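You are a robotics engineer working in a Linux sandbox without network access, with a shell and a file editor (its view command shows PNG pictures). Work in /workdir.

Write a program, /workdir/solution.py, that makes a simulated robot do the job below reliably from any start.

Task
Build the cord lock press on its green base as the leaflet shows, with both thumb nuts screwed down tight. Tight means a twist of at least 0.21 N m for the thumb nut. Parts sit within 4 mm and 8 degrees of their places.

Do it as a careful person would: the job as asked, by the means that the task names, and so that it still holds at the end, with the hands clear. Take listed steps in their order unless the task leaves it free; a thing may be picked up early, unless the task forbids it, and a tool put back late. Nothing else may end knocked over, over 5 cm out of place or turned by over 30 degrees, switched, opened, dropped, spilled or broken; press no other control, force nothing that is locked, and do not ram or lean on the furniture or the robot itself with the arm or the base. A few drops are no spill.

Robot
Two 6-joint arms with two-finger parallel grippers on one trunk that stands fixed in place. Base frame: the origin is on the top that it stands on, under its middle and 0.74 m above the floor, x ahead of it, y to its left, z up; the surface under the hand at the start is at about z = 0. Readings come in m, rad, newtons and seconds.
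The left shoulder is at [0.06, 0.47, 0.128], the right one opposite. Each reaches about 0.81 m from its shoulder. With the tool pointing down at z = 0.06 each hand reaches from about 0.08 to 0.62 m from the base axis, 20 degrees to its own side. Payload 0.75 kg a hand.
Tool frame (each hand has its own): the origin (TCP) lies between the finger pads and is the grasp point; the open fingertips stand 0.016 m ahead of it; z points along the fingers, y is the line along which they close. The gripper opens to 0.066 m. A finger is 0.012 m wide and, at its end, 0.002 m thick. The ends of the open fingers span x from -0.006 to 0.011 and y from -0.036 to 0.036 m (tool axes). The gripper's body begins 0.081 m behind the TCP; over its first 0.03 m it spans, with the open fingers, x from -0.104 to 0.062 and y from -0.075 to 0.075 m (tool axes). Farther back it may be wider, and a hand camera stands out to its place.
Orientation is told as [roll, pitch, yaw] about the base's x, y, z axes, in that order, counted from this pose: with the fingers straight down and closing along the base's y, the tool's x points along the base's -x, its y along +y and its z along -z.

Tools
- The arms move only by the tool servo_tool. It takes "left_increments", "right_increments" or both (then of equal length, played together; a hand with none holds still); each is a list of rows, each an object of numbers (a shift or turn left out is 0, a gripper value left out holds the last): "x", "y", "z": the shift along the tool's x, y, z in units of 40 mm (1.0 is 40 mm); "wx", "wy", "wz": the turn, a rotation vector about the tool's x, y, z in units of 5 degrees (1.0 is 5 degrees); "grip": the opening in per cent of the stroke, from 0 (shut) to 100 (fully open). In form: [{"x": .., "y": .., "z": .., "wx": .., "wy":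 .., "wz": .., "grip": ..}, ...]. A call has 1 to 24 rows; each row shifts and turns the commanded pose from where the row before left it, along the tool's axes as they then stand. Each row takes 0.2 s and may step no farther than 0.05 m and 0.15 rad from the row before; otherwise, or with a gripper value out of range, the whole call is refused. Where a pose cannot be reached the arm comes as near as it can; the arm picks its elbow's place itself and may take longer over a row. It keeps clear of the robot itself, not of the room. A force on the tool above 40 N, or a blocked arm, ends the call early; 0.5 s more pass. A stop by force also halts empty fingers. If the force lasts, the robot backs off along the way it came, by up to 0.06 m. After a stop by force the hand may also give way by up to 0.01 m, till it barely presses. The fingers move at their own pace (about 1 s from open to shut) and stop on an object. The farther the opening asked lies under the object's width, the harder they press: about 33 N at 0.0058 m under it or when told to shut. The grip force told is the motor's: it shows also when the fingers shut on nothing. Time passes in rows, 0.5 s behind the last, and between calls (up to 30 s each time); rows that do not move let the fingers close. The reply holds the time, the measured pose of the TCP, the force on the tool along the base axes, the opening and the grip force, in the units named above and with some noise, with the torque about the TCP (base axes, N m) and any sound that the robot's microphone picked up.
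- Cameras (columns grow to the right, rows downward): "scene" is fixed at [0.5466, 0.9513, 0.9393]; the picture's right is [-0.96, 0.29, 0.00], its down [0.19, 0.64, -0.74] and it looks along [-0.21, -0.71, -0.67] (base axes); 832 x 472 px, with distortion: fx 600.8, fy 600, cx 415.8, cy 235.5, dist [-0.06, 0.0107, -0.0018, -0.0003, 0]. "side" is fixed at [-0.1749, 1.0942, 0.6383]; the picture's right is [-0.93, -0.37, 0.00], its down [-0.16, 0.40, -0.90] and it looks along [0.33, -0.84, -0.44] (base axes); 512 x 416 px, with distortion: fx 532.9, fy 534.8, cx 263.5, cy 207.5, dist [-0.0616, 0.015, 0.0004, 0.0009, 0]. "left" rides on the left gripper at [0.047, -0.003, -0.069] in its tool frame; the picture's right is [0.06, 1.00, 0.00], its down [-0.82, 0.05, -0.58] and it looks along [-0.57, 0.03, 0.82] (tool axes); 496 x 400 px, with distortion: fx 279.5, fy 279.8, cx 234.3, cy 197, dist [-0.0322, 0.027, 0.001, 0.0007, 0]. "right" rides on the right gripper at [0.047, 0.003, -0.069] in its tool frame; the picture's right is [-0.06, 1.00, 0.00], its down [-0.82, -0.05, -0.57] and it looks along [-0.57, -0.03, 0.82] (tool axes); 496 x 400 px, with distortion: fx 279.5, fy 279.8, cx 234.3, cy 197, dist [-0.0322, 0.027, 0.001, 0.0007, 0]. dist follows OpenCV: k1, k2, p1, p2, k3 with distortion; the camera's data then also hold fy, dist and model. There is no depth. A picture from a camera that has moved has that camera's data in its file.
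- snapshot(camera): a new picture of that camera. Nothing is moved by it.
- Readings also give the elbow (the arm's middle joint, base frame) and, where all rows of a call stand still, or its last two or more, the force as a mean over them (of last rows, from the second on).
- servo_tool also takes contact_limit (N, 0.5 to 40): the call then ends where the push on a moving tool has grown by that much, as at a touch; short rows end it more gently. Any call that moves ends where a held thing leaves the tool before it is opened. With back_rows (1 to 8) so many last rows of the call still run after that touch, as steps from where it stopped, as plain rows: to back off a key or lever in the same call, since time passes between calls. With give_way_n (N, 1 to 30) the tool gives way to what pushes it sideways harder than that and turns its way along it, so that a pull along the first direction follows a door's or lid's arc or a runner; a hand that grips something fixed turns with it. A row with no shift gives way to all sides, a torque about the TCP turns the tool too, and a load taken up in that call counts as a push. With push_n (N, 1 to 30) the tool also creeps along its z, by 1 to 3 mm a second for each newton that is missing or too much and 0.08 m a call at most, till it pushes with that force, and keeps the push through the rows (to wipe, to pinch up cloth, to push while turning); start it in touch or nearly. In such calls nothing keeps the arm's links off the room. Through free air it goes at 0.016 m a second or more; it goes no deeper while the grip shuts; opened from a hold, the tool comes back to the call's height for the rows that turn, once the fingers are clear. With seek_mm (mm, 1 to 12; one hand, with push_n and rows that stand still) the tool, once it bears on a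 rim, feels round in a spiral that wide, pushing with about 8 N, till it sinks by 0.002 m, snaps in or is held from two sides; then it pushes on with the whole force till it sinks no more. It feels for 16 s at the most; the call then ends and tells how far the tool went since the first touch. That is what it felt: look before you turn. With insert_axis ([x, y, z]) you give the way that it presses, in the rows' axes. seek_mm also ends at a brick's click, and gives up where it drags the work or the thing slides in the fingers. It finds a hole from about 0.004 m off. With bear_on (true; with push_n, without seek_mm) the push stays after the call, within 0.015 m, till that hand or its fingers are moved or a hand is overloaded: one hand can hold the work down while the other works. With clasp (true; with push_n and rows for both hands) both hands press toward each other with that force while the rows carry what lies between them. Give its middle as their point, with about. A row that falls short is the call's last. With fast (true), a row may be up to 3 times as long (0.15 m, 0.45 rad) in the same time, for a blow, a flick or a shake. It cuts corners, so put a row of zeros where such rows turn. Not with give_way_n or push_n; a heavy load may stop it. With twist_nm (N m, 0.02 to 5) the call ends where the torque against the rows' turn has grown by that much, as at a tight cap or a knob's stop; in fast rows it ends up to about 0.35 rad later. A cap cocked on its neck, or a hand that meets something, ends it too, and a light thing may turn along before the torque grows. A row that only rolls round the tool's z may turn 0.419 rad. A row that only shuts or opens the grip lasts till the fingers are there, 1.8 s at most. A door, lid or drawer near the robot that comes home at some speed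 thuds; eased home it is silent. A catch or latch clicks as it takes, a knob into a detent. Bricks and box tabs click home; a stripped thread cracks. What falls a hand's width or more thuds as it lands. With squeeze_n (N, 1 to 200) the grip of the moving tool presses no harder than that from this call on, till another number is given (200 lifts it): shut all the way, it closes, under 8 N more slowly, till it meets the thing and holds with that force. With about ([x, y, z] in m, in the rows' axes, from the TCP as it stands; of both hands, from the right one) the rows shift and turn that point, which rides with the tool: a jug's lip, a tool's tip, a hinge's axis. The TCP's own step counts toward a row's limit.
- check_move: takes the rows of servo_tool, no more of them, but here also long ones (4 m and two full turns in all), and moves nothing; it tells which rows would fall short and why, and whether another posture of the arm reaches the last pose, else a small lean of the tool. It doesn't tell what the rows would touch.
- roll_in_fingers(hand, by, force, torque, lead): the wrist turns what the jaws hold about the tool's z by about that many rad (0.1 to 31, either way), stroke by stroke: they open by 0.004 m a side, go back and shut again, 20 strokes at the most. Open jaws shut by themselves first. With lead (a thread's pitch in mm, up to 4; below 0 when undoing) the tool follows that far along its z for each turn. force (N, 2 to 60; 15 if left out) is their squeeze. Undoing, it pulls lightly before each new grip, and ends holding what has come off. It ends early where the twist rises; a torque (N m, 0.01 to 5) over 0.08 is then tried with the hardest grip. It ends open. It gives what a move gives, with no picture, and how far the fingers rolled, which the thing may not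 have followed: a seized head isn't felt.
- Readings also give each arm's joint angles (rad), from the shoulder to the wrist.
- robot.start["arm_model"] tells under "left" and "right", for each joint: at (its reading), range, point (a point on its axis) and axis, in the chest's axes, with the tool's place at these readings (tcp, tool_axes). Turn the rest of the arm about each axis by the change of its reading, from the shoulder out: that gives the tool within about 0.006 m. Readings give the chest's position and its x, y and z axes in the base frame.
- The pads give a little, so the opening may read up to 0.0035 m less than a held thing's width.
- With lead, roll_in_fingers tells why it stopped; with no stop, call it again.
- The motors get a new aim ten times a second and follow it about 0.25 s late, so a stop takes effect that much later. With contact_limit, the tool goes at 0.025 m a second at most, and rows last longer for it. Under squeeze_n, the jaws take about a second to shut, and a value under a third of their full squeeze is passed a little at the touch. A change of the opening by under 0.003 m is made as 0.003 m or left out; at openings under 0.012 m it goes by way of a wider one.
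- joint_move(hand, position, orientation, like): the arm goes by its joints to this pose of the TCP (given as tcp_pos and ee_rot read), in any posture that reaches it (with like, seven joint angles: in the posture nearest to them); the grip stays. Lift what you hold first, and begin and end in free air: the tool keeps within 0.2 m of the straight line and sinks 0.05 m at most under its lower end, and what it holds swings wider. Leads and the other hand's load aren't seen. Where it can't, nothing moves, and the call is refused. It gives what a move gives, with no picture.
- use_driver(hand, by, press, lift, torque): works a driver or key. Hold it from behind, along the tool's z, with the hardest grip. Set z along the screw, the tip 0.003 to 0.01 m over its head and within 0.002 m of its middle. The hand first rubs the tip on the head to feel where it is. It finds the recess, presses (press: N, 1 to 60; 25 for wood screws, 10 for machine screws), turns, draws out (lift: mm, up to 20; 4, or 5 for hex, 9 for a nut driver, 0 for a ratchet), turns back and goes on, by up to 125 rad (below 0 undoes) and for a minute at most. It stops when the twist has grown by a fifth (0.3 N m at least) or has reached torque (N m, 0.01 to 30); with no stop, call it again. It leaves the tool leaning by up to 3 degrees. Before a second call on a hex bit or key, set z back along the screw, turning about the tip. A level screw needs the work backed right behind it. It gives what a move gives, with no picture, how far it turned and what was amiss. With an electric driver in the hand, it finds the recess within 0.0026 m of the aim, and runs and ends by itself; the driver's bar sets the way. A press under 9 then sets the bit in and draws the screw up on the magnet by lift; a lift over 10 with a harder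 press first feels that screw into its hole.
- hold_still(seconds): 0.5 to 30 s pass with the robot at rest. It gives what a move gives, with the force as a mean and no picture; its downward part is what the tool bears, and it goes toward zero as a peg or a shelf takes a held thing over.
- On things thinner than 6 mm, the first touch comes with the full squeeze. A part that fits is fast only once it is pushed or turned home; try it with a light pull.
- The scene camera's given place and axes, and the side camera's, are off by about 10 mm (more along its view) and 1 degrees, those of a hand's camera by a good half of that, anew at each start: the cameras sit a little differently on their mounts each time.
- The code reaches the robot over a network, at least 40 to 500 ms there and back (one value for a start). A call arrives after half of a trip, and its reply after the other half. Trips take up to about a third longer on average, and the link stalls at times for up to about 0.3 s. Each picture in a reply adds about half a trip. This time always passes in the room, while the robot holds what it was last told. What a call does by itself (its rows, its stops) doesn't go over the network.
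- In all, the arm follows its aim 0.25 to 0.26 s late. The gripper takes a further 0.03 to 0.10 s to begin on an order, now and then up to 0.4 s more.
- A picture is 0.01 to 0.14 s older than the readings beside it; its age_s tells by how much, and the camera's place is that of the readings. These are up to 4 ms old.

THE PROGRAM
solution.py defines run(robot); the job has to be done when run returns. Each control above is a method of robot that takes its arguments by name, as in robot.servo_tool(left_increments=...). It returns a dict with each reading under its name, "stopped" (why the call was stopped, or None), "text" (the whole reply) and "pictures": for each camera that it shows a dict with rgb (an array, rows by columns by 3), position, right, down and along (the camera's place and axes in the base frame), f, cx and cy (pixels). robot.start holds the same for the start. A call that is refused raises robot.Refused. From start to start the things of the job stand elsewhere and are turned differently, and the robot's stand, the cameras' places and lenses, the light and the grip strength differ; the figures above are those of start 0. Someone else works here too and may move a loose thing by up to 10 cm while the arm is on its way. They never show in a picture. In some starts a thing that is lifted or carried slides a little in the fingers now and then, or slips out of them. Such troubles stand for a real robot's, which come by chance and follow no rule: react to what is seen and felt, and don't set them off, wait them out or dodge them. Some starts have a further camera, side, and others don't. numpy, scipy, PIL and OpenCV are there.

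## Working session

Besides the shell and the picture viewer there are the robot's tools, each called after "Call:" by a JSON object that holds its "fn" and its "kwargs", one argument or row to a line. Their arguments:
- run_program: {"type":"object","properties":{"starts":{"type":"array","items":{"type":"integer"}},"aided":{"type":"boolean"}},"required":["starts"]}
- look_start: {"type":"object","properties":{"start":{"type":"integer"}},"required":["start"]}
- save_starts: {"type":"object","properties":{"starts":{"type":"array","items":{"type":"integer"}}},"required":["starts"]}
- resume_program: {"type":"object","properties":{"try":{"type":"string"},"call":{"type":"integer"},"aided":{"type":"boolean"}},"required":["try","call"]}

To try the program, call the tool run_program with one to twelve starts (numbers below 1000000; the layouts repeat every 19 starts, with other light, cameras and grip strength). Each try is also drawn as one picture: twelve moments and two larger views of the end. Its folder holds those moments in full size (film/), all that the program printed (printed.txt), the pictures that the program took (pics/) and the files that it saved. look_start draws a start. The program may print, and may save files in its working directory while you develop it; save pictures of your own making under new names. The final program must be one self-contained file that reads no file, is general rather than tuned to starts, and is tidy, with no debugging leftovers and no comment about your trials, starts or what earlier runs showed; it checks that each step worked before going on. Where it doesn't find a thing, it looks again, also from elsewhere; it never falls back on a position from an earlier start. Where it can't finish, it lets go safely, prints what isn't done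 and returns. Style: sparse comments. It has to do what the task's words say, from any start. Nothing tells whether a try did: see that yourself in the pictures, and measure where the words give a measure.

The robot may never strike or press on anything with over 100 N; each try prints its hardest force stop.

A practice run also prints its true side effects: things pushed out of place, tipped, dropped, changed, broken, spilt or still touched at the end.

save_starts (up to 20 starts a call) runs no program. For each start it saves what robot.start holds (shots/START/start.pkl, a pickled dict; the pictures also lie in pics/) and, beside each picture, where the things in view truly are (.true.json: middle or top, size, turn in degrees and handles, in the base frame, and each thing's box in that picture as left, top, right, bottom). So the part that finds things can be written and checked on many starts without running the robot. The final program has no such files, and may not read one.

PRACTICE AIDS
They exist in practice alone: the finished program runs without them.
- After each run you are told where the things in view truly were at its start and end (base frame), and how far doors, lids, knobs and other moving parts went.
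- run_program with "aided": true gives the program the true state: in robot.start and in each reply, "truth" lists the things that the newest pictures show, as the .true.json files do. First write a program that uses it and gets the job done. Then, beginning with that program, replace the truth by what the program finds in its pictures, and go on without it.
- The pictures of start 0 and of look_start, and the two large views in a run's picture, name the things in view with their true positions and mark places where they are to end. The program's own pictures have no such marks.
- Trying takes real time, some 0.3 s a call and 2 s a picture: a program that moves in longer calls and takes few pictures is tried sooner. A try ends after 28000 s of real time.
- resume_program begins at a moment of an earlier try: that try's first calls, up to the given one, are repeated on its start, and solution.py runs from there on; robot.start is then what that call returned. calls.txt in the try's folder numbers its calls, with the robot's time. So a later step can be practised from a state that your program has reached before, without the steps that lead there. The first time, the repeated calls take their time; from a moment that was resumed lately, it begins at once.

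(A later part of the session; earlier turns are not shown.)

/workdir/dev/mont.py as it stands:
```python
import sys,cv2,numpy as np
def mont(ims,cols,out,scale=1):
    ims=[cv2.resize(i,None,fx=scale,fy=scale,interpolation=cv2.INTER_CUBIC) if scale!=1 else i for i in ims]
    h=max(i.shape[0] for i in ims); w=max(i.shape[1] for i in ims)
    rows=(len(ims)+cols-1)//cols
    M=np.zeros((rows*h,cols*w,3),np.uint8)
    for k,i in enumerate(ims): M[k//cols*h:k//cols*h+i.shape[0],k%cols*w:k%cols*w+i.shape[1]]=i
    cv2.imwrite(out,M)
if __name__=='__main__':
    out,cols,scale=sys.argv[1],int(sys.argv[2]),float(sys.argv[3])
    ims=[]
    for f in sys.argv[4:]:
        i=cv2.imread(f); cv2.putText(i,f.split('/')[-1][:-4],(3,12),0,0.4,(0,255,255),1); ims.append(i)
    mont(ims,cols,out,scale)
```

```bash
cd /workdir; cat src/f_room.py; sed -n 1,300p src/g_job.py
```

```text
# ---------------------------------------------------------------- keeping clear

def lattice(xs, ys, zs):
    axes = [np.linspace(a, b, int(np.ceil((b - a) / 12)) + 1) for a, b in (xs, ys)]
    return MM * np.stack(np.meshgrid(*axes, zs), -1).reshape(-1, 3)


FINGER = np.vstack([lattice((low, high), (0, thick), [z]) for z, low, high, thick in (
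    (16.5, -4, 8, 3), (8, -5, 10, 6), (0, -6, 11, 9), (-10, -8, 13, 13), (-20, -10, 16, 16),
    (-32, -12, 19, 21), (-46, -20, 28, 24), (-60, -20, 31, 36))])
HAND = np.vstack([
    lattice((-22, 25), (-75, 75), [-81]), lattice((-22, -22), (-75, 75), [-95, -108]),
    lattice((25, 25), (-75, 75), [-95, -108]), lattice((47, 63), (-8, 8), [-70, -88]),
    lattice((25, 47), (-6, 6), [-81]), lattice((-108, -22), (-22, 22), [-104]),
    lattice((-110, -110), (-22, 22), [-125, -145]), lattice((25, 25), (-25, 25), [-130, -155, -180])])


def hand_points(opening):
    finger = FINGER + (0, opening / 2, 0)
    return np.vstack([finger, finger * (1, -1, 1), HAND])


def thing_points(kind):
    return outline(kind.solids, np.array([1.0, 0, 0]))[0][::3]


class Obstacles:
    """Upright rounded blocks (x, y, yaw, half length, half width, rounding, top)."""

    def __init__(self, world, clutter, without=None):
        blocks = [(0, 0, 0, 0, 0, 0.052, 0.045), (-0.008, 0, 0, 0, 0, 0.032, 1.0)]
        for side in SIDES:
            x, y, _ = shoulder(side)
            blocks += [(x, y, 0, 0, 0, 0.105, 0.03), (x, y, 0, 0, 0, 0.07, 0.4)]
        blocks += [(x, y, 0, 0, 0, 5 * MM, 0.04) for x, y in clutter]
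        for thing in world.things:
            if thing is not without and thing.parent not in SIDES:
                blocks += self.of_thing(thing.kind, world.where(thing))
        self.blocks = np.array(blocks)

    @staticmethod
    def of_thing(kind, T):
        if kind is DRAWING:
            foot = T @ inv(DRAWING_POSE)
            return [(*apply(foot, (-0.35, (z - 0.056) * 0.51 + 0.1, 0))[:2], heading(foot), 0.47, 0.1, 0, z)
                    for z in np.arange(0.02, 0.29, 0.02)]
        blocks = []
        for s in kind.solids:
            ends = apply(T, [(s.x, 0, s.low), (s.x, 0, s.high)])
            axis = ends[1] - ends[0]
            if s.form == 'box':
                blocks.append((*ends[1, :2], heading(T), s.rx, s.ry, 0, ends[:, 2].max()))
            else:
                top = ends[:, 2].max() + s.rx * norm(unit(axis)[:2])
                blocks.append((*ends.mean(0)[:2], np.arctan2(axis[1], axis[0]), norm(axis[:2]) / 2, 0, s.rx, top))
        return blocks

    def clearance(self, points, most=0.03):
        middle = points[:, :2].mean(0)
        b = self.blocks
        b = b[(norm(b[:, :2] - middle) - b[:, 3:6].sum(1) < norm(points[:, :2] - middle).max() + most)
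              & (b[:, 6] > points[:, 2].min() - most)]
        if not len(b):
            return most
        x, y, yaw, half_length, half_width, rounding, top = b.T
        points = points[points[:, 2] < top.max() + most]
        dx, dy = points[:, :1] - x, points[:, 1:2] - y
        along = np.abs(dx * np.cos(yaw) + dy * np.sin(yaw)) - half_length
        across = np.abs(dy * np.cos(yaw) - dx * np.sin(yaw)) - half_width
        beside = np.hypot(np.maximum(along, 0), np.maximum(across, 0)) - rounding
        beside += np.minimum(np.maximum(along, across), 0)
        above = points[:, 2:] - top
        distance = np.where((beside > 0) & (above > 0), np.hypot(beside, above), np.maximum(beside, above))
        return min(distance.min(), most)


def raised(side, T, height, swing):
    """Joint angles for a pose lifted to a height, drawn in toward the shoulder as far as needed."""
    outward = unit((T[:3, 3] - shoulder(side)) * (1, 1, 0))
    axes = rot(*(swing * np.cross(outward, (0, 0, 1)))) @ T[:3, :3]
    for inward in np.arange(0, 0.2, 0.01):
        q = inverse(side, pose((*(T[:2, 3] - inward * outward[:2]), max(height, T[2, 3])), axes))
        if q[2] > JOINT_LOW[2]:
            break
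    return np.clip(q, JOINT_LOW, JOINT_HIGH)


def route(side, start, goal, points, obstacles):
    """Joint angles to pass through, and by how much the way falls short of a safe distance."""
    def room(q):
        placed = apply(forward(side, q), points)
        return min(obstacles.clearance(placed), placed[:, 2].min())

    A, B = forward(side, start), forward(side, goal)
    ends = [(A, room(start)), (B, room(goal))]
    paths = [[start, goal]] + [[start, raised(side, A, height, swing), raised(side, B, height, swing), goal]
                               for height in (0.11, 0.16, 0.2, 0.24) for swing in (0, 0.3)]
    best = (None, np.inf)
    for path in paths:
        short = 0.0
        for a, b in zip(path, path[1:]):
            for q in np.linspace(a, b, int(np.abs(b - a).max() / 0.04) + 2)[1:]:
                place = forward(side, q)[:3, 3]
                wanted = min(0.025, *(c - 2 * MM + 0.2 * norm(place - T[:3, 3]) for T, c in ends))
                short = max(short, wanted - room(q))
                if short >= best[1]:
                    break
        if short < best[1]:
            best = (path[1:], short)
        if short <= 0:
            break
    return best


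# ---------------------------------------------------------------- the job

SURVEY = [(0.30, 0.16, 0.28, 0, 0), (0.37, 0.10, 0.24, -20, 5), (0.36, 0.22, 0.26, -70, -5),
          (0.25, 0.13, 0.25, -95, 0), (0.22, 0.12, 0.25, -140, -10), (0.17, 0.16, 0.27, -25, -10),
          (0.20, 0.31, 0.28, -75, -10), (0.22, 0.34, 0.27, 20, -10), (0.37, 0.33, 0.26, 5, 0),
          (0.33, 0.44, 0.27, -55, 0)]
REST = (0.27, 0.45, 0.27, 0, 0)
TIP_HEIGHT = {NEST: 12, COLLAR: 7, SPRING: 14, PLATE: 2, PUNCH: 29.5, BAR: 3, NUT: 4}
DROPS = {COLLAR: (0, 0.007, 0.014, 0.021), PUNCH: (0.003,)}
YAWS = np.arange(-180, 180, 15) * DEG
TILTS = np.array([-10, 0, 10, 20, 30]) * DEG
OUT_OF_SIGHT = flat(-9, 0)
HOVER = 45 * MM
POST_TOP = 134 * MM
PITCH, NUT_NEAR = 1.25 * MM, 124.5 * MM
TIGHT = 0.33


@dataclass(eq=False)
class Seat:
    """Where a part belongs on the base, and the height at which its foot enters."""
    kind: Kind
    x: float
    z: float
    entry: float
    part: Thing = None
    side: str = None
    tight: bool = False


def seats_in_order():
    plan = [(NEST, POCKETS, 14, 22), (COLLAR, POSTS, 22, 134), (SPRING, POSTS, 42, 134),
            (PLATE, [0], 87, 134), (PUNCH, POCKETS, 70, 98), (BAR, [0], 108, 134), (NUT, POSTS, 129, 134)]
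    return [Seat(kind, x * MM, z * MM, entry * MM) for kind, places, z, entry in plan for x in places]


def outlook(side, x, y, z, yaw, tilt):
    s = -SIDES[side]
    return tool_pose((x, s * y, z), s * yaw * DEG, tilt * DEG)


def grasp(kind, yaw, tilt):
    """The tool's pose on a part that stands upright."""
    height = MM * (TIP_HEIGHT[kind] + 5 * np.cos(tilt) + 5.5 * abs(np.sin(tilt)))
    return tool_pose((0, 0, height), yaw, tilt) @ pose((-2 * MM * (tilt != 0), 0, -11.5 * MM))


def width(kind):
    return 2 * kind.body.ry


def turns(kind):
    return YAWS if kind.round else (0, np.pi)


class Job:
    def __init__(self, robot):
        self.link = Link(robot)
        self.arms = {side: Arm(self.link, side) for side in SIDES}
        self.world = Map()
        self.seats = seats_in_order()
        self.clutter = np.zeros((0, 2))
        self.away, self.uncalibrated = set(SIDES), set(SIDES)
        self.base = self.world.add(BASE, OUT_OF_SIGHT, guess_cov(BASE, 8 * MM))

    def all_of(self, kind):
        return [thing for thing in self.world.things if thing.kind is kind]

    def held(self, side):
        return next((thing for thing in self.world.things if thing.parent == side), None)

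    def obstacles(self, without=None):
        return Obstacles(self.world, self.clutter, without)

    # ---- moving

    def tool(self, side):
        return self.world.tool(side, self.arms[side].joints)

    def in_hand(self, thing):
        return self.world.mount[thing.parent] @ thing.local

    def travel(self, side, T, opening=None):
        for other in self.away - {side}:
            self.travel_alone(other, outlook(other, *REST))
        self.away = {side}
        self.travel_alone(side, T, opening)

    def travel_alone(self, side, T, opening=None):
        arm, load, offsets = self.arms[side], self.held(side), self.world.offsets[side]
        points = hand_points(max(arm.opening, opening or 0))
        if load:
            points = np.vstack([points, apply(self.in_hand(load), thing_points(load.kind))])
        path, short = route(side, arm.joints + offsets, self.world.joints(side, T) + offsets,
                            points, self.obstacles())
        debug('route', side, len(path), short)
        arm.move([q - offsets for q in path], opening, pace=0.7 if load else 1.0)

    def reach(self, side, T, **tolerances):
        self.arms[side].trim(self.world.joints(side, T), **tolerances)

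    def slide(self, side, T, stride=20 * MM):
        """Goes straight to a pose nearby in short moves, each set right by the readings."""
        start = self.tool(side)
        change = gap(start, T)
        count = int(norm(change[:3]) / stride) + 1
        for n in range(1, count + 1):
            self.arms[side].nudge(self.world.joints(side, start @ step(change * n / count)))

    def rise(self, side, height):
        self.slide(side, up(height) @ self.tool(side), 25 * MM)

    def lower(self, side, T, stride=10 * MM):
        """Goes down the upright line to a pose; tells how far above it the tool came to rest."""
        def left():
            return self.tool(side)[2, 3] - T[2, 3]

        for height in np.linspace(left(), 0, max(int(left() / stride), 0) + 2)[1:]:
            for _ in range(4):
                self.arms[side].nudge(self.world.joints(side, up(height) @ T))
                if left() < height + 2.5 * MM:
                    break
            debug('catch', side, up(height) @ T)
            if left() > height + 4 * MM:
                break
        return left()

    # ---- looking

    def look(self, side, *wanted):
        """Takes a picture and refines the map by it; tells of each wanted thing if it is there."""
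        world, view = self.world, self.arms[side].picture()
        world.enter(view)
        load, seen = self.held(side), {}
        if load:
            seen[load] = self.follow(load, view, self.slip_cov(load), 100)
        for thing in wanted:
            if thing not in seen:
                seen[thing] = self.follow(thing, view, self.push_cov(thing), 36)
        for thing in world.things:
            if thing not in seen and thing.parent not in SIDES and world.in_view(thing, view)[2, 3] < 0.33:
                seen[thing] = self.follow(thing, view, self.push_cov(thing) / 9)
        debug('look', view, seen, wanted)
        return [seen[thing] for thing in wanted]

    def follow(self, thing, view, drift, at_most=0):
        """Measures a thing that may have shifted a little or, failing that, a good deal."""
        self.world.loosen(thing, drift)
        seen = self.world.measure(thing, view)
        if seen is False and at_most:
            self.world.loosen(thing, at_most * drift)
            seen = self.world.measure(thing, view)
            if not seen:
                self.world.loosen(thing, -at_most * drift)
        return seen

    def slip_cov(self, thing):
        by_tool = adjoint(inv(self.in_hand(thing)) @ up(10 * MM))
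        return by_tool @ spread(0.5 * MM, 0.1 * MM, 0.5 * MM, 0.003, 0.015, 0.003) @ by_tool.T

    @staticmethod
    def push_cov(thing):
        if thing.kind is DRAWING:
            return np.zeros((6, 6))
        shift = 0.15 * MM if thing.parent else 1.0 * MM
        return spread(shift, shift, 0, 0, 0, 0 if thing.kind.round else shift / 0.1)

    def tour(self):
        """Pictures of the whole table from both hands."""
        views = []
        for side, arm in self.arms.items():
            for n, place in enumerate(SURVEY):
                self.travel(side, outlook(side, *place), 0.03 if n == 3 else FULL_OPENING)
                views.append(arm.picture())
            if side in self.uncalibrated:
                self.world.mount[side] = fit_fingers(views[-len(SURVEY):], nominal_mount(side))
                self.uncalibrated.remove(side)
        return views

    def refine(self, views):
        for view in views:
            self.world.enter(view)
            for thing in self.world.things:
                self.world.measure(thing, view)
        for view in views:
            self.world.aim(view)

    def survey(self):
        """Finds the base and everything that stands loose anew."""
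        world, views = self.world, self.tour()
        for view in views:
            world.aim(view)
            view.block_fingers(world.mount[view.side])
        for thing in [thing for thing in world.things if thing.parent is None]:
            if thing.kind not in (BASE, DRAWING):
                world.forget(thing)
        if not locate_base(world, views, self.base):
            raise Trouble('the base was not found')
        self.refine(views)
        discover(world, views, PARTS + (HOLDER, DRAWING))
        self.refine(views)
        self.clutter = find_clutter(world, views)
        debug('survey', views)

    # ---- planning

    def ease(self, side, T, height, points, obstacles):
        """How well the hand can work at a pose and up to a height above it; below 0 it cannot."""
        joints = np.array([inverse(side, up(h) @ T) for h in (0, height)])
        room = min(map(joint_room, joints))
        if room < 0 or np.abs(joints[0] - joints[1]).max() > 1.5:
            return -1.0
        clear = obstacles.clearance(apply(T, points))
        if clear < 2 * MM:
            return -1.0 + 10 * max(clear, -0.02)
        clear = (clear + obstacles.clearance(apply(up(8 * MM) @ T, points))) / 2
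        return min(clear / 0.012, 1.0) * min(0.5 + room / 0.5, 1.0) + clear

    def best_pick(self, side, kind, T, tilt, obstacles):
        """The ease and the tool's pose on a part that stands at T."""
        points = hand_points(width(kind) + 14 * MM)
        grasps = [grasp(kind, yaw, tilt) for yaw in turns(kind)]
        return best((self.ease(side, T @ hold, HOVER, points, obstacles), hold) for hold in grasps)

    def seat_pose(self, seat):
        if seat.kind is PUNCH:
            return self.world.where(self.all_of(PLATE)[0]) @ pose((seat.x, 0, -17.2 * MM))
        return self.world.where(self.base) @ pose((seat.x, 0, seat.z))

    def best_place(self, side, seat, hold):
        """The ease and the turn of a part on its seat, and how far above the seat it is let go."""
        obstacles, points = self.obstacles(), hand_points(width(seat.kind) + 8 * MM)
        options = []
        for yaw in turns(seat.kind):
            T = self.seat_pose(seat) @ flat(0, 0, yaw) @ hold
            outward = -unit(T[:2, 0]) @ self.world.where(self.base)[:2, 0] * np.sign(seat.x)
            for drop in DROPS.get(seat.kind, (0,)):
                score = self.ease(side, up(drop) @ T, seat.entry - seat.z + 8 * MM - drop, points, obstacles)
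                options.append((score - 15 * drop - 0.12 * outward, yaw, drop))
        return best(options)

    def best_spot(self, side, thing, hold, takers=()):
        """A free place on the table to put a part down, from where a taker can get it."""
        kind, obstacles = thing.kind, self.obstacles(thing)
        here = (self.tool(side) if thing.parent else thing.local)[:2, 3]
        points, body = hand_points(width(kind) + 10 * MM), thing_points(kind)
        spots = [flat(x, y, yaw) for x in np.arange(0.14, 0.46, 0.025) for y in np.arange(-0.3, 0.31, 0.025)
                 for yaw in ([0] if kind.round else YAWS[:12:2])]
        options = []
        for T in sorted(spots, key=lambda T: norm(T[:2, 3] - here)):
            room = obstacles.clearance(apply(T, body), 0.04)
            if room < 0.02 or len(options) > 25:
                continue
            score, yaw = best((self.ease(side, T @ flat(0, 0, yaw) @ hold, HOVER, points, obstacles), yaw)
                              for yaw in turns(kind)[::2 if kind.round else 1])
            if takers and score > 0.3:
                score = min(score, max(self.best_pick(hand, kind, T, tilt, obstacles)[0] for hand, tilt in takers))
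            if score > 0.3:
                options.append((score + 10 * room - norm(T[:2, 3] - here), T @ flat(0, 0, yaw)))
        return best(options)

    def advance(self, kind):
        """Fits a part of a kind or, if no one hand can, puts it where one can."""
        loose = [thing for thing in self.all_of(kind) if thing.parent is None]
        if not loose:
            raise Trouble(f'no {kind.name} was found')
        direct, picks, places = [], [], []
        for side in SIDES:
            for tilt in TILTS:
                placing, seat = best((self.best_place(side, seat, grasp(kind, 0, tilt))[0], seat)
                                     for seat in self.seats if seat.kind is kind and not seat.part)
                placing -= 2 * (kind is NUT and tilt != 0)
                places.append((placing - 0.4 * abs(tilt), side, tilt))
                for thing in loose:
                    picking, hold = self.best_pick(side, kind, thing.local, tilt, self.obstacles(thing))
                    picks.append((picking - 0.4 * abs(tilt), side, thing, hold))
                    if min(picking, placing) > 0.2:
                        score = min(picking, placing) + 0.3 * (picking + placing) - 0.4 * abs(tilt)
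                        direct.append((score, side, thing, hold, seat))
        if direct:
            _, side, thing, hold, seat = best(direct)
            self.pick(side, thing, hold)
            self.place(side, thing, seat)
        elif min(best(picks)[0], best(places)[0]) > 0:
            _, side, thing, hold = best(picks)
            self.pick(side, thing, hold)
            self.put_down(side, thing, [best(places)[1:]])
        else:
            raise Trouble(f'no hand can bring a {kind.name} to its place')

    # ---- handling

    def pick(self, side, thing, hold):
        arm, kind = self.arms[side], thing.kind
        debug('pick', side, kind.name, thing.local[:2, 3], hold[:3, 2])

        def at(height):
            return up(height) @ thing.local @ hold

        self.travel(side, at(HOVER), width(kind) + 14 * MM)
```

```bash
cd /workdir; sed -n 300,520p src/g_job.py; cat src/y_tools.py dev/rec.py dev/hooks.py dev/x3.py
```

```text
        self.travel(side, at(HOVER), width(kind) + 14 * MM)
        if not all(self.look(side, thing)):
            raise Trouble(f'the {kind.name} is not where it was')
        clear = kind.height - TIP_HEIGHT[kind] * MM + 6 * MM
        self.slide(side, at(clear))
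        self.reach(side, at(clear), sideways=1.2 * MM, upward=3 * MM)
        self.slide(side, at(0), 12 * MM)
        if not all(self.look(side, thing)):
            raise Trouble(f'the {kind.name} is not between the fingers')
        self.reach(side, at(0), sideways=0.8 * MM, upward=1.5 * MM, tries=5)
        before = inv(self.tool(side)) @ thing.local
        arm.grip(0.0)
        debug('gripped', arm.opening, arm.read('finger_force'))
        if abs(arm.opening + 1.5 * MM - width(kind)) > 3.5 * MM:
            raise Trouble(f'the fingers did not close on the {kind.name}')
        before[1, 3] *= 0.3
        self.world.attach(thing, side, inv(self.world.mount[side]) @ before,
                          spread(MM, MM, 0.3 * MM, 0.01, 0.01, 0.01))
        self.rise(side, HOVER)
        if not all(self.look(side, thing)):
            raise Trouble(f'the {kind.name} did not come up with the hand')

    def put_down(self, side, thing, takers=()):
        kind, arm = thing.kind, self.arms[side]
        score, *spot = self.best_spot(side, thing, inv(self.in_hand(thing)), takers)
        if not spot:
            raise Trouble(f'there is no room to put the {kind.name} down')
        debug('spot', score, spot[0][:2, 3])

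        def at(height):
            return up(height) @ spot[0] @ inv(self.in_hand(thing))

        self.travel(side, at(HOVER))
        self.look(side, thing)
        self.slide(side, at(8 * MM))
        self.lower(side, at(-2 * MM), 6 * MM)
        arm.grip(width(kind) + 12 * MM)
        self.world.attach(thing, None, spot[0], guess_cov(kind, 1.5 * MM))
        self.rise(side, HOVER)
        if not all(self.look(side, thing)):
            raise Trouble(f'the {kind.name} does not stand where it was put')

    def sight_base(self, side, thing, above, anchors):
        """Looks past the held part at what it is to go on."""
        ahead = unit(above[:3, 0] * (-1, -1, 0))
        aside = np.cross((0, 0, 1), ahead)
        shifts = [(-60, 0)] if thing.kind.round else [(-30, 45), (-30, -45)]
        seen = []
        for along, across in shifts:
            self.travel(side, pose(MM * (along * ahead + across * aside)) @ above)
            seen.append(all(self.look(side, thing, *anchors)))
        if not any(seen):
            raise Trouble('the base is not where it was')

    def place(self, side, thing, seat):
        arm, kind = self.arms[side], thing.kind
        score, yaw, drop = self.best_place(side, seat, inv(self.in_hand(thing)))
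        debug('place', seat.x, score, yaw, drop)
        anchors = [self.base] + (self.all_of(PLATE) if kind is PUNCH else [])

        def at(z):
            return up(z - seat.z) @ self.seat_pose(seat) @ flat(0, 0, yaw) @ inv(self.in_hand(thing))

        self.sight_base(side, thing, at(POST_TOP + 15 * MM), anchors)
        self.travel(side, at(seat.entry + 20 * MM))
        for _ in range(3):
            self.slide(side, at(seat.entry + 6 * MM))
            self.reach(side, at(seat.entry + 6 * MM), sideways=1 * MM)
            self.look(side, thing, *(anchors if kind.round else ()))
            self.reach(side, at(seat.entry + 4 * MM))
            if kind is NUT:
                if self.lower(side, at(seat.z - 2 * MM), 4 * MM) < 4.5 * MM:
                    break
                continue
            inside = max(seat.entry - 22 * MM, seat.z + drop)
            if self.lower(side, at(inside)) < 4 * MM and self.lower(side, at(seat.z + drop), 18 * MM) < 4 * MM:
                break
        else:
            raise Trouble(f'the {kind.name} does not go in')
        resting = pose((seat.x, 0, seat.z)) @ flat(0, 0, yaw)
        if kind is NUT:
            arm.roll(max(arm.rolled, min(arm.rolled + 2, self.swing(side, self.seat_pose(seat))[1])))
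            self.world.attach(thing, self.base, resting, spread(0.3 * MM, 0.3 * MM, MM, 0.003, 0.003, 1e-5))
            seat.part, seat.side = thing, side
            self.screw(seat, NUT_NEAR)
            return
        arm.grip(width(kind) + 10 * MM)
        self.world.attach(thing, self.base, resting,
                          spread(0.7 * MM, 0.7 * MM, 1.5 * MM, 0.01, 0.01, 1e-5 if kind.round else 0.01))
        seen = self.look(side, thing)
        self.rise(side, max(HOVER, seat.entry - seat.z))
        seen += self.look(side, thing, self.base)[:1]
        debug('seated', thing, gap(resting, thing.local))
        self.world.attach(thing, self.base, resting,
                          spread(0.6 * MM, 0.6 * MM, 0.4 * MM, 0.003, 0.003, 1e-5 if kind.round else 0.008))
        seat.part = thing

    # ---- the nuts

    def swing(self, side, T):
        """The wrist's angles between which the hand can turn a nut at T."""
        q, obstacles = self.world.joints(side, T @ grasp(NUT, 0, 0)), self.obstacles()
        runs = [[]]
        for angle in np.arange(-2.4, 2.41, 0.1):
            q[5] = SIDES[side] * angle
            if obstacles.clearance(apply(self.world.tool(side, q), HAND)) > 12 * MM:
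                runs[-1].append(angle)
            else:
                runs.append([])
        run = max(runs, key=len) or [0.0, 0.5]
        return run[0], run[-1]

    def at_nut(self, seat, angle):
        q = self.world.joints(seat.side, self.world.where(seat.part) @ grasp(NUT, 0, 0))
        q[5] = SIDES[seat.side] * angle
        return self.world.tool(seat.side, q)

    def screw(self, seat, height=0.0):
        """Turns a nut stroke by stroke, down to a height or until it is tight; then lifts the hand."""
        side, nut, arm = seat.side, seat.part, self.arms[seat.side]
        first, last = self.swing(side, self.world.where(nut))
        frictions, resisted, start = [], False, nut.local[2, 3]
        for _ in range(int(80 / (last - first)) + 6):
            arm.grip(width(NUT) + 14 * MM)
            arm.roll(first)
            frictions.append(-arm.twist)
            self.world.loosen(nut, spread(0, 0, 0.5 * MM, 0, 0, 0))
            if not all(self.look(side, nut)):
                raise Trouble('the nut is not between the fingers')
            if nut.local[2, 3] < height:
                break
            self.reach(side, self.at_nut(seat, first), sideways=1.0 * MM, upward=2 * MM, tries=4)
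            arm.grip(0.0)
            if abs(arm.opening - width(NUT)) > 3 * MM:
                raise Trouble('the fingers did not close on the nut')
            friction = max(np.median(frictions), 0.08)
            if (resisted or seat.tight) and self.holds(arm, friction):
                seat.tight = True
                break
            seat.tight = False
            try:
                arm.roll(last, 0.3 if nut.local[2, 3] > NUT_NEAR else 0.1, twist_nm=0.2)
                resisted = False
            except Stopped as stop:
                debug('stop', stop)
                resisted = True
            debug('stroke', arm.rolled - first, arm.twist, frictions[-1], nut.local[2, 3])
            nut.local = nut.local @ up(-PITCH * (arm.rolled - first) / (2 * np.pi))
        else:
            raise Trouble('the nut does not come down tight')
        arm.grip(width(NUT) + 14 * MM)
        self.rise(side, HOVER)

    @staticmethod
    def holds(arm, friction):
        """Twists a gripped nut in small steps; true once it withstands more than is asked."""
        for _ in range(11):
            arm.roll(arm.rolled + 0.05)
            debug('twist', arm.twist, arm.opening, arm.rolled - SIDES[arm.side] * arm.joints[5])
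            if arm.twist - friction > TIGHT:
                arm.roll(arm.rolled - 0.04)
                return True
        return False

    def tighten(self, seat):
        side, nut = seat.side, seat.part
        first = self.swing(side, self.world.where(nut))[0]
        self.travel(side, up(HOVER) @ self.at_nut(seat, first), width(NUT) + 14 * MM)
        if not all(self.look(side, nut)):
            raise Trouble('the nut is not where it was')
        self.slide(side, up(16 * MM) @ self.at_nut(seat, first))
        self.reach(side, up(16 * MM) @ self.at_nut(seat, first), sideways=1.5 * MM, upward=3 * MM)
        self.slide(side, self.at_nut(seat, first), 10 * MM)
        self.screw(seat)

    # ---- the whole

    def get_clear(self):
        """Brings the hands up and empty out of whatever they were doing."""
        for side in list(self.away):
            arm, load = self.arms[side], self.held(side)
            if load and arm.opening < width(load.kind) - 8 * MM:
                self.world.forget(load)
                load = None
            if not load and self.tool(side)[2, 3] < 0.2:
                arm.grip(min(arm.opening + 10 * MM, FULL_OPENING))
            if self.tool(side)[2, 3] < 0.2:
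                self.rise(side, min(0.2 - self.tool(side)[2, 3], 0.12))
            if load:
                self.put_down(side, load)

    def build(self):
        unsure, setbacks = True, 0
        while setbacks < 20:
            try:
                if unsure:
                    self.get_clear()
                    self.survey()
                    unsure = False
                debug('checkpoint', self)
                empty = [seat for seat in self.seats if not seat.part]
                if empty:
                    self.advance(empty[0].kind)
                    continue
                for seat in self.seats[-2:] * 2:
                    self.tighten(seat)
                break
            except Trouble as trouble:
                debug('trouble', trouble)
                unsure, setbacks = True, setbacks + 1
        for side in list(self.away):
            self.travel(side, outlook(side, *REST))
import pickle, time
np.set_printoptions(precision=2,suppress=True,linewidth=190)
NAMES={'press base':BASE,'press nest':NEST,'stop collar':COLLAR,'return spring':SPRING,'punch plate':PLATE,'brass punch':PUNCH,'palm bar':BAR,'thumb nut':NUT,'punch holder':HOLDER}
def overlay(view,items,scale=2,gamma=.8):
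    a=cv2.resize((255*(view.rgb[:,:,::-1]/255.)**gamma).astype(np.uint8),None,fx=scale,fy=scale,interpolation=cv2.INTER_CUBIC)
    for uv,col in items:
        for p in uv:
            if np.all(np.abs(p)<3000): cv2.circle(a,tuple(np.round(((p+.5)*scale-.5)*16).astype(int)),10,col,-1,cv2.LINE_AA,4)
    return a
def show(m,view,scale=2):
    items=[]
    for t in m.things:
        if t.parent in set(SIDES)-{view.side}: continue
        T=m.in_view(t,view); p=Fit(view,t.kind,T,None,m.blockers(t,view)).contour(T)[0]
        items.append((view.pixels(apply(T,p)),(0,255,255) if t.parent is None else (255,255,0)))
    return overlay(view,items,scale)
def mont(ims,cols,out):
    h=max(i.shape[0] for i in ims); w=max(i.shape[1] for i in ims)
    M=np.zeros(((len(ims)+cols-1)//cols*h,cols*w,3),np.uint8)
    for k,i in enumerate(ims): M[k//cols*h:k//cols*h+i.shape[0],k%cols*w:k%cols*w+i.shape[1]]=i
    cv2.imwrite(out,M)
def load_views(path):
    d=pickle.load(open(path,'rb')); V=[]; state=d['start']; shots=iter(d['shots']); objs={}
    class L: pass
    for name,kw,r in d['log']:
        if 'clock' in r: state=r
        if name=='snapshot':
            s=next(shots); L.state=state
            if s['pic']['rgb'].ndim<3: s['pic']['rgb']=cv2.imdecode(s['pic']['rgb'],1)
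            if s['cam'] in SIDES: a=Arm(L,s['cam']); V.append(View(s['cam'],s['pic'],a.joints,a.opening)); V[-1].n=s['n']; V[-1].truth=s['truth']
            for t in s['truth'] or []: objs.setdefault((t['name'],*np.round(t['centre'],2)),t)
    return V,list(objs.values())
DBG=[]
def debug(*a): DBG.append(a)
class Tap:
    def __init__(s,robot):
        s.robot=robot; s.start=robot.start; s.Refused=robot.Refused; s.shots=[]; s.state=robot.start; s.n=0; s.log=[]
        s.truth=robot.start.get('truth')
    def __getattr__(s,name):
        def f(**kw):
            r=getattr(s.robot,name)(**kw); s.n+=1
            if r.get('truth'): s.truth=r['truth']
            if 'clock' in r: s.state=r
            s.log.append((name,kw,{k:v for k,v in r.items() if k not in('pictures',)}))
            if name=='snapshot':
                c=kw['camera']; s.shots.append(dict(cam=c,n=s.n,pic=dict(r['pictures'][c],rgb=cv2.imencode('.png',r['pictures'][c]['rgb'])[1]),width=s.state.get(c+'_width'),truth=r.get('truth')))
            return r
        return f
    def save(s): pickle.dump(dict(shots=s.shots,start={k:v for k,v in s.start.items() if k!='pictures'},log=s.log),open('rec.pkl','wb'))
import os, traceback, copy
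LOG=open('log.txt','w'); TAP=[None]; JOB=[None]
def say(*a): print(f'[{TAP[0].n if TAP[0] else 0}]',*a,file=LOG,flush=True)
KINDS={k.name:k for k in list(NAMES.values())+[DRAWING]}
class Pk(pickle.Pickler):
    def persistent_id(s,o):
        if isinstance(o,Kind): return ('k',o.name)
        if isinstance(o,Link): return ('l',)
        if isinstance(o,type) and o.__name__ in('Thing','Seat','Map','Arm','Job','View','Match'): return ('c',o.__name__)
def dump(o):
    if isinstance(o,Kind): return ('K',o.name)
    return o
def freeze(job):
    memo={}
    def f(o):
        if isinstance(o,Kind): return {'__k':o.name}
        if isinstance(o,Link): return {'__l':1}
        if isinstance(o,View): return None
        if type(o).__name__ in('Thing','Seat','Map','Arm','Job'):
            if id(o) not in memo:
                memo[id(o)]={'__c':type(o).__name__}; memo[id(o)]['d']={k:f(v) for k,v in o.__dict__.items()}
            return memo[id(o)]
        if isinstance(o,dict): return {k:f(v) for k,v in o.items()}
        if isinstance(o,list): return [f(v) for v in o]
        return o
    return f(job)
def thaw(d,link):
    memo={}
    def f(o):
        if isinstance(o,dict):
            if '__k' in o: return KINDS[o['__k']]
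            if '__l' in o: return link
            if '__c' in o:
                if id(o) not in memo:
                    c=globals()[o['__c']]; x=memo[id(o)]=c.__new__(c); x.__dict__.update({k:f(v) for k,v in o['d'].items()})
                return memo[id(o)]
            return {k:f(v) for k,v in o.items()}
        if isinstance(o,list): return [f(v) for v in o]
        return o
    return f(d)
def truth_of(kind,p):
    c=[t for t in TAP[0].truth or [] if NAMES.get(t['name']) is kind]
    return min(c,key=lambda t:norm(np.array(t['centre'])-p)) if c else None
def debug(tag,*a):
    job=JOB[0]
    if tag=='rated': return
    if tag=='checkpoint':
        os.makedirs('ck',exist_ok=True); pickle.dump(freeze(a[0]),open(f'ck/{TAP[0].n}.pkl','wb')); say('CHECKPOINT t=%.0f real=%.0f'%(job.link.state['clock'],time.time()-T0)); return
    if tag=='look':
        view,seen,wanted=a; os.makedirs('ov',exist_ok=True); cv2.imwrite(f'ov/{TAP[0].n:04d}.jpg',show(job.world,view,1.5)); out=[]
        for t in wanted:
            s=f'{t.kind.name}={seen.get(t)}'
            if t.parent in SIDES: H=job.in_hand(t); s+=f' hand {H[:3,3]*1e3} axis {H[:3,2]/DEG}'
            else:
                W=job.world.where(t); tr=truth_of(t.kind,W[:3,3]); s+=f' {W[:3,3]*1e3}'+(f' {heading(W)/DEG:.1f}' if not t.kind.round else '')+(f" T{tr['centre']} {tr['yaw']} {tr.get('tilt','')}" if tr else '')
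            out.append(s)
        say('look',*out,'missing:',[t.kind.name for t,v in seen.items() if v is False]); return
    if tag=='survey':
        seen={}
        for sh in TAP[0].shots[-20:]:
            for t in sh['truth'] or []:
                if t['name'] in NAMES and t['name']!='press base': seen[(t['name'],*np.round(t['centre'],2))]=t
        out=[]; used=set()
        for th in job.world.things:
            if th.parent is None and th.kind not in(DRAWING,BASE):
                c=apply(th.local,(0,0,th.kind.height/2)); m=[k for k,t in seen.items() if NAMES[t['name']] is th.kind and norm(np.array(t['centre'])-c)<.012]
                used|=set(m)
                if not m and seen: out.append(f'FALSE {th.kind.name} {c}')
        out+=[f"UNFOUND {t['name']} {t['centre']} yaw {t['yaw']} tilt {t.get('tilt')}" for k,t in seen.items() if k not in used and abs(apply(inv(job.base.local),t['centre'])[1])>.005]
        say('survey',len(job.world.things),'clutter',len(job.clutter),*out); return
    if tag=='trouble':
        say('TROUBLE',a[0]); TROUBLES.append(1)
        if len(TROUBLES)>MAXT: raise KeyError('too many')
        return
    if tag=='trim': say('  trim n=%d'%a[0],np.array(a[1:])*1e3); return
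    if tag=='catch':
        side,T=a; say('  at',(job.tool(side)[:3,3]-T[:3,3])*1e3,'F',job.arms[side].read('contact_force'),'lag',(job.arms[side].command+SAG-job.arms[side].joints)*1e3); return
    if tag=='seated': say('SEATED',a[0].kind.name,a[1]*1e3); return
    say(tag,*[round(float(x),4) if isinstance(x,(float,np.floating)) else x for x in a])
T0=time.time(); TROUBLES=[]; MAXT=4
def dev_job(robot,resume=None):
    tap=TAP[0]=Tap(robot)
    if resume:
        job=thaw(pickle.load(open(resume,'rb')),Link(tap)); tap.n=int(os.path.basename(resume)[:-4])
        fresh=Job(tap)
        if 'base' not in job.__dict__: job.base=job.all_of(BASE)[0]; job.uncalibrated=set()
        for a,b in zip(fresh.seats,job.seats): a.part=b.part; a.side=getattr(b,'side',None); a.tight=getattr(b,'tight',False)
        job.seats=fresh.seats
        for k,v in fresh.__dict__.items(): job.__dict__.setdefault(k,v)
        for side in SIDES:
            for k,v in fresh.arms[side].__dict__.items(): job.arms[side].__dict__.setdefault(k,v)
    else: job=Job(tap)
    JOB[0]=job; return job
def run(robot):
    job=dev_job(robot,globals().get('RESUME'))
    try:
        job.build()
    except Exception:
        say(traceback.format_exc())
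    say('END',sum(bool(s.part) for s in job.seats),[s.tight for s in job.seats[-2:]],'troubles',len(TROUBLES),'t=%.0f real=%.0f cpu=%.0f'%(job.link.state['clock'],time.time()-T0,time.process_time()))
    TAP[0].save()
```

```bash
cd /workdir; sed -n '/^\[8[0-9]\]/,/^\[146\]/p' runs/016_start3/log.txt | cut -c1-200 | head -70; python dev/mont.py dev/v.png 2 1.0 runs/016_start3/ov/0094.jpg runs/016_start3/ov/0098.jpg runs/016_start3/ov/0115.jpg runs/016_start3/ov/0133.jpg; ls runs/016_start3 runs/016_start3/film
```

```text
[81] look nest=True [201.88 130.5   -0.07] T[0.205, 0.131, 0.013] 6.0 0 missing: []
[83]   trim n=0 [ 1.04 -0.25  4.65]
[86] look nest=True [201.66 130.21  -0.1 ] T[0.205, 0.131, 0.013] 6.0 0 missing: []
[86]   trim n=0 [ 0.69 -0.07  6.17]
[87] gripped 0.0248 33.3
[90] look nest=True hand [ 1.33  0.35 28.03] axis [  0.8   -0.38 -57.29] missing: []
[90] place -0.036 0.3215 0.2618 0
[90] route left 1 0.0
[94] look nest=True hand [ 1.52  0.3  27.65] axis [  1.03  -0.27 -57.29] base=True [329.2  -75.83   0.19] -87.1 T[0.334, -0.073, 0.067] -86.0 0 missing: []
[94] route left 1 0.0
[97]   trim n=1 [ 0.35 -1.18  2.89]
[98] look nest=True hand [ 1.6   0.28 27.39] axis [  1.18  -0.2  -57.28] base=True [329.2  -77.17   0.21] -87.1 T[0.334, -0.073, 0.067] -86.0 0 missing: []
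[104]   trim n=6 [ 0.33 -1.    6.28]
[105]   at [-0.95  1.38  0.82] F [-6.6, 12.0, -1.3] lag [ 6.98 19.38  0.35  0.37 -2.75 -0.88]
[109]   at [ 1.39 -3.    7.27] F [3.8, -8.8, 16.4] lag [-2.63 43.27 28.96  0.62 -0.53  9.41]
[114]   trim n=4 [ 0.53 -1.43  4.64]
[115] look nest=True hand [ 1.61  0.29 27.38] axis [  1.16  -0.14 -57.28] base=True [329.46 -76.57   0.22] -87.0 T[0.334, -0.073, 0.067] -86.0 0 missing: []
[118]   trim n=3 [ 0.32 -1.61  3.67]
[119]   at [1.29 0.73 2.42] F [-3.0, 4.8, 3.5] lag [-2.98 23.67  5.31 -1.72 -1.81  7.48]
[123]   at [ 1.28 -0.83  7.89] F [-5.2, 9.2, 16.0] lag [ 11.52  47.28  23.05  -1.76 -12.43  -1.17]
[132]   trim n=8 [ 0.38 -3.39  2.74]
[133] look nest=True hand [ 1.62  0.28 27.38] axis [  1.2   -0.13 -57.28] base=True [329.3  -77.38   0.23] -87.1 T[0.334, -0.073, 0.067] -86.0 0 missing: []
[141]   trim n=8 [ 1.96 -4.9  10.13]
[145]   at [-0.41  0.15  6.4 ] F [-4.3, 10.3, 11.6] lag [ 6.4  44.29  8.47  1.39 -4.7  10.04]
[145] TROUBLE the nest does not go in
[150] spot 1.3225 [ 0.21 -0.05]
[150] route left 1 0.0
[154] look nest=True hand [ 1.5   0.24 27.91] axis [  0.79  -0.17 -57.29] missing: []
[157]   at [ 0.64 -0.06 -0.86] F [0.4, -1.0, 2.4] lag [ 6.63 25.69  5.07  0.93  4.92  6.66]
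[158]   at [0.06 0.14 2.47] F [-0.2, 5.1, 3.7] lag [ 6.41 23.22 14.01  6.02 -6.82  6.69]
[162] look nest=True [215.38 -48.83  -0.  ] T[0.22, -0.047, 0.013] 6.0 0 missing: []
[162] route left 1 0.0
[165] route left 1 0.0
[167] route left 1 0.0
[169] route left 1 0.0
[171] route left 1 0.0
[173] route left 1 0.0
[175] route left 1 0.0
[177] route left 1 0.0
[179] route left 1 0.0
[181] route left 1 0.0
[183] route left 1 0.0
[184] route right 1 0.0
[186] route right 1 0.0
[188] route right 1 0.0
[190] route right 1 0.0
[192] route right 1 0.0
[194] route right 1 0.0
[196] route right 1 0.0
[198] route right 1 0.0
[200] route right 1 0.0
[202] route right 1 0.0
[204] base [np.float64(0.8594530971167799), np.float64(0.8641774453133384), np.float64(0.4364556541138227)]
[204] survey 16 clutter 1674 UNFOUND press nest [0.334, -0.073, 0.028] yaw -24.0 tilt 0
[204] CHECKPOINT t=324 real=453
[204] pick right nest [ 0.21 -0.05] [ 0.  0. -1.]
[204] route right 3 0.0
[206] look nest=True [214.68 -48.28   0.03] T[0.22, -0.047, 0.013] 6.0 0 missing: []
[209]   trim n=1 [ 0.59 -0.88  2.18]
[212] look nest=True [215.15 -48.68   0.01] T[0.22, -0.047, 0.013] 6.0 0 missing: []
[217]   trim n=5 [1.03 0.66 3.85]
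[218] gripped 0.0246 33.1
[221] look nest=True hand [-0.73 -0.65 29.67] axis [  0.75   0.25 -57.29] missing: []
[221] place 0.036 0.5304 2.618 0
[221] route right 1 0.0
[225] look nest=True hand [-1.01 -0.57 30.05] axis [  1.28   0.1  -57.28] base=True [328.74 -75.92   0.19] -87.0 T[0.334, -0.073, 0.067] -86.0 0 missing: []
[225] route right 3 0.0
[227]   trim n=0 [ 0.33  2.1  10.23]
[228] look nest=True hand [-1.11 -0.53 30.3 ] axis [  1.29   0.02 -57.28] base=True [329.08 -75.68   0.21] -87.2 T[0.334, -0.073, 0.067] -86.0 0 missing: ['nut']
[230]   trim n=2 [ 0.47 -2.14  6.76]
runs/016_start3:
calls.txt
ck
film
film.png
log.txt
ov
pics
printed.txt
rec.pkl
solution.py

runs/016_start3/film:
00_0s.png
01_27s.png
02_95s.png
03_119s.png
04_150s.png
05_190s.png
06_266s.png
07_356s.png
08_444s.png
09_578s.png
10_794s.png
11_931s.png
```

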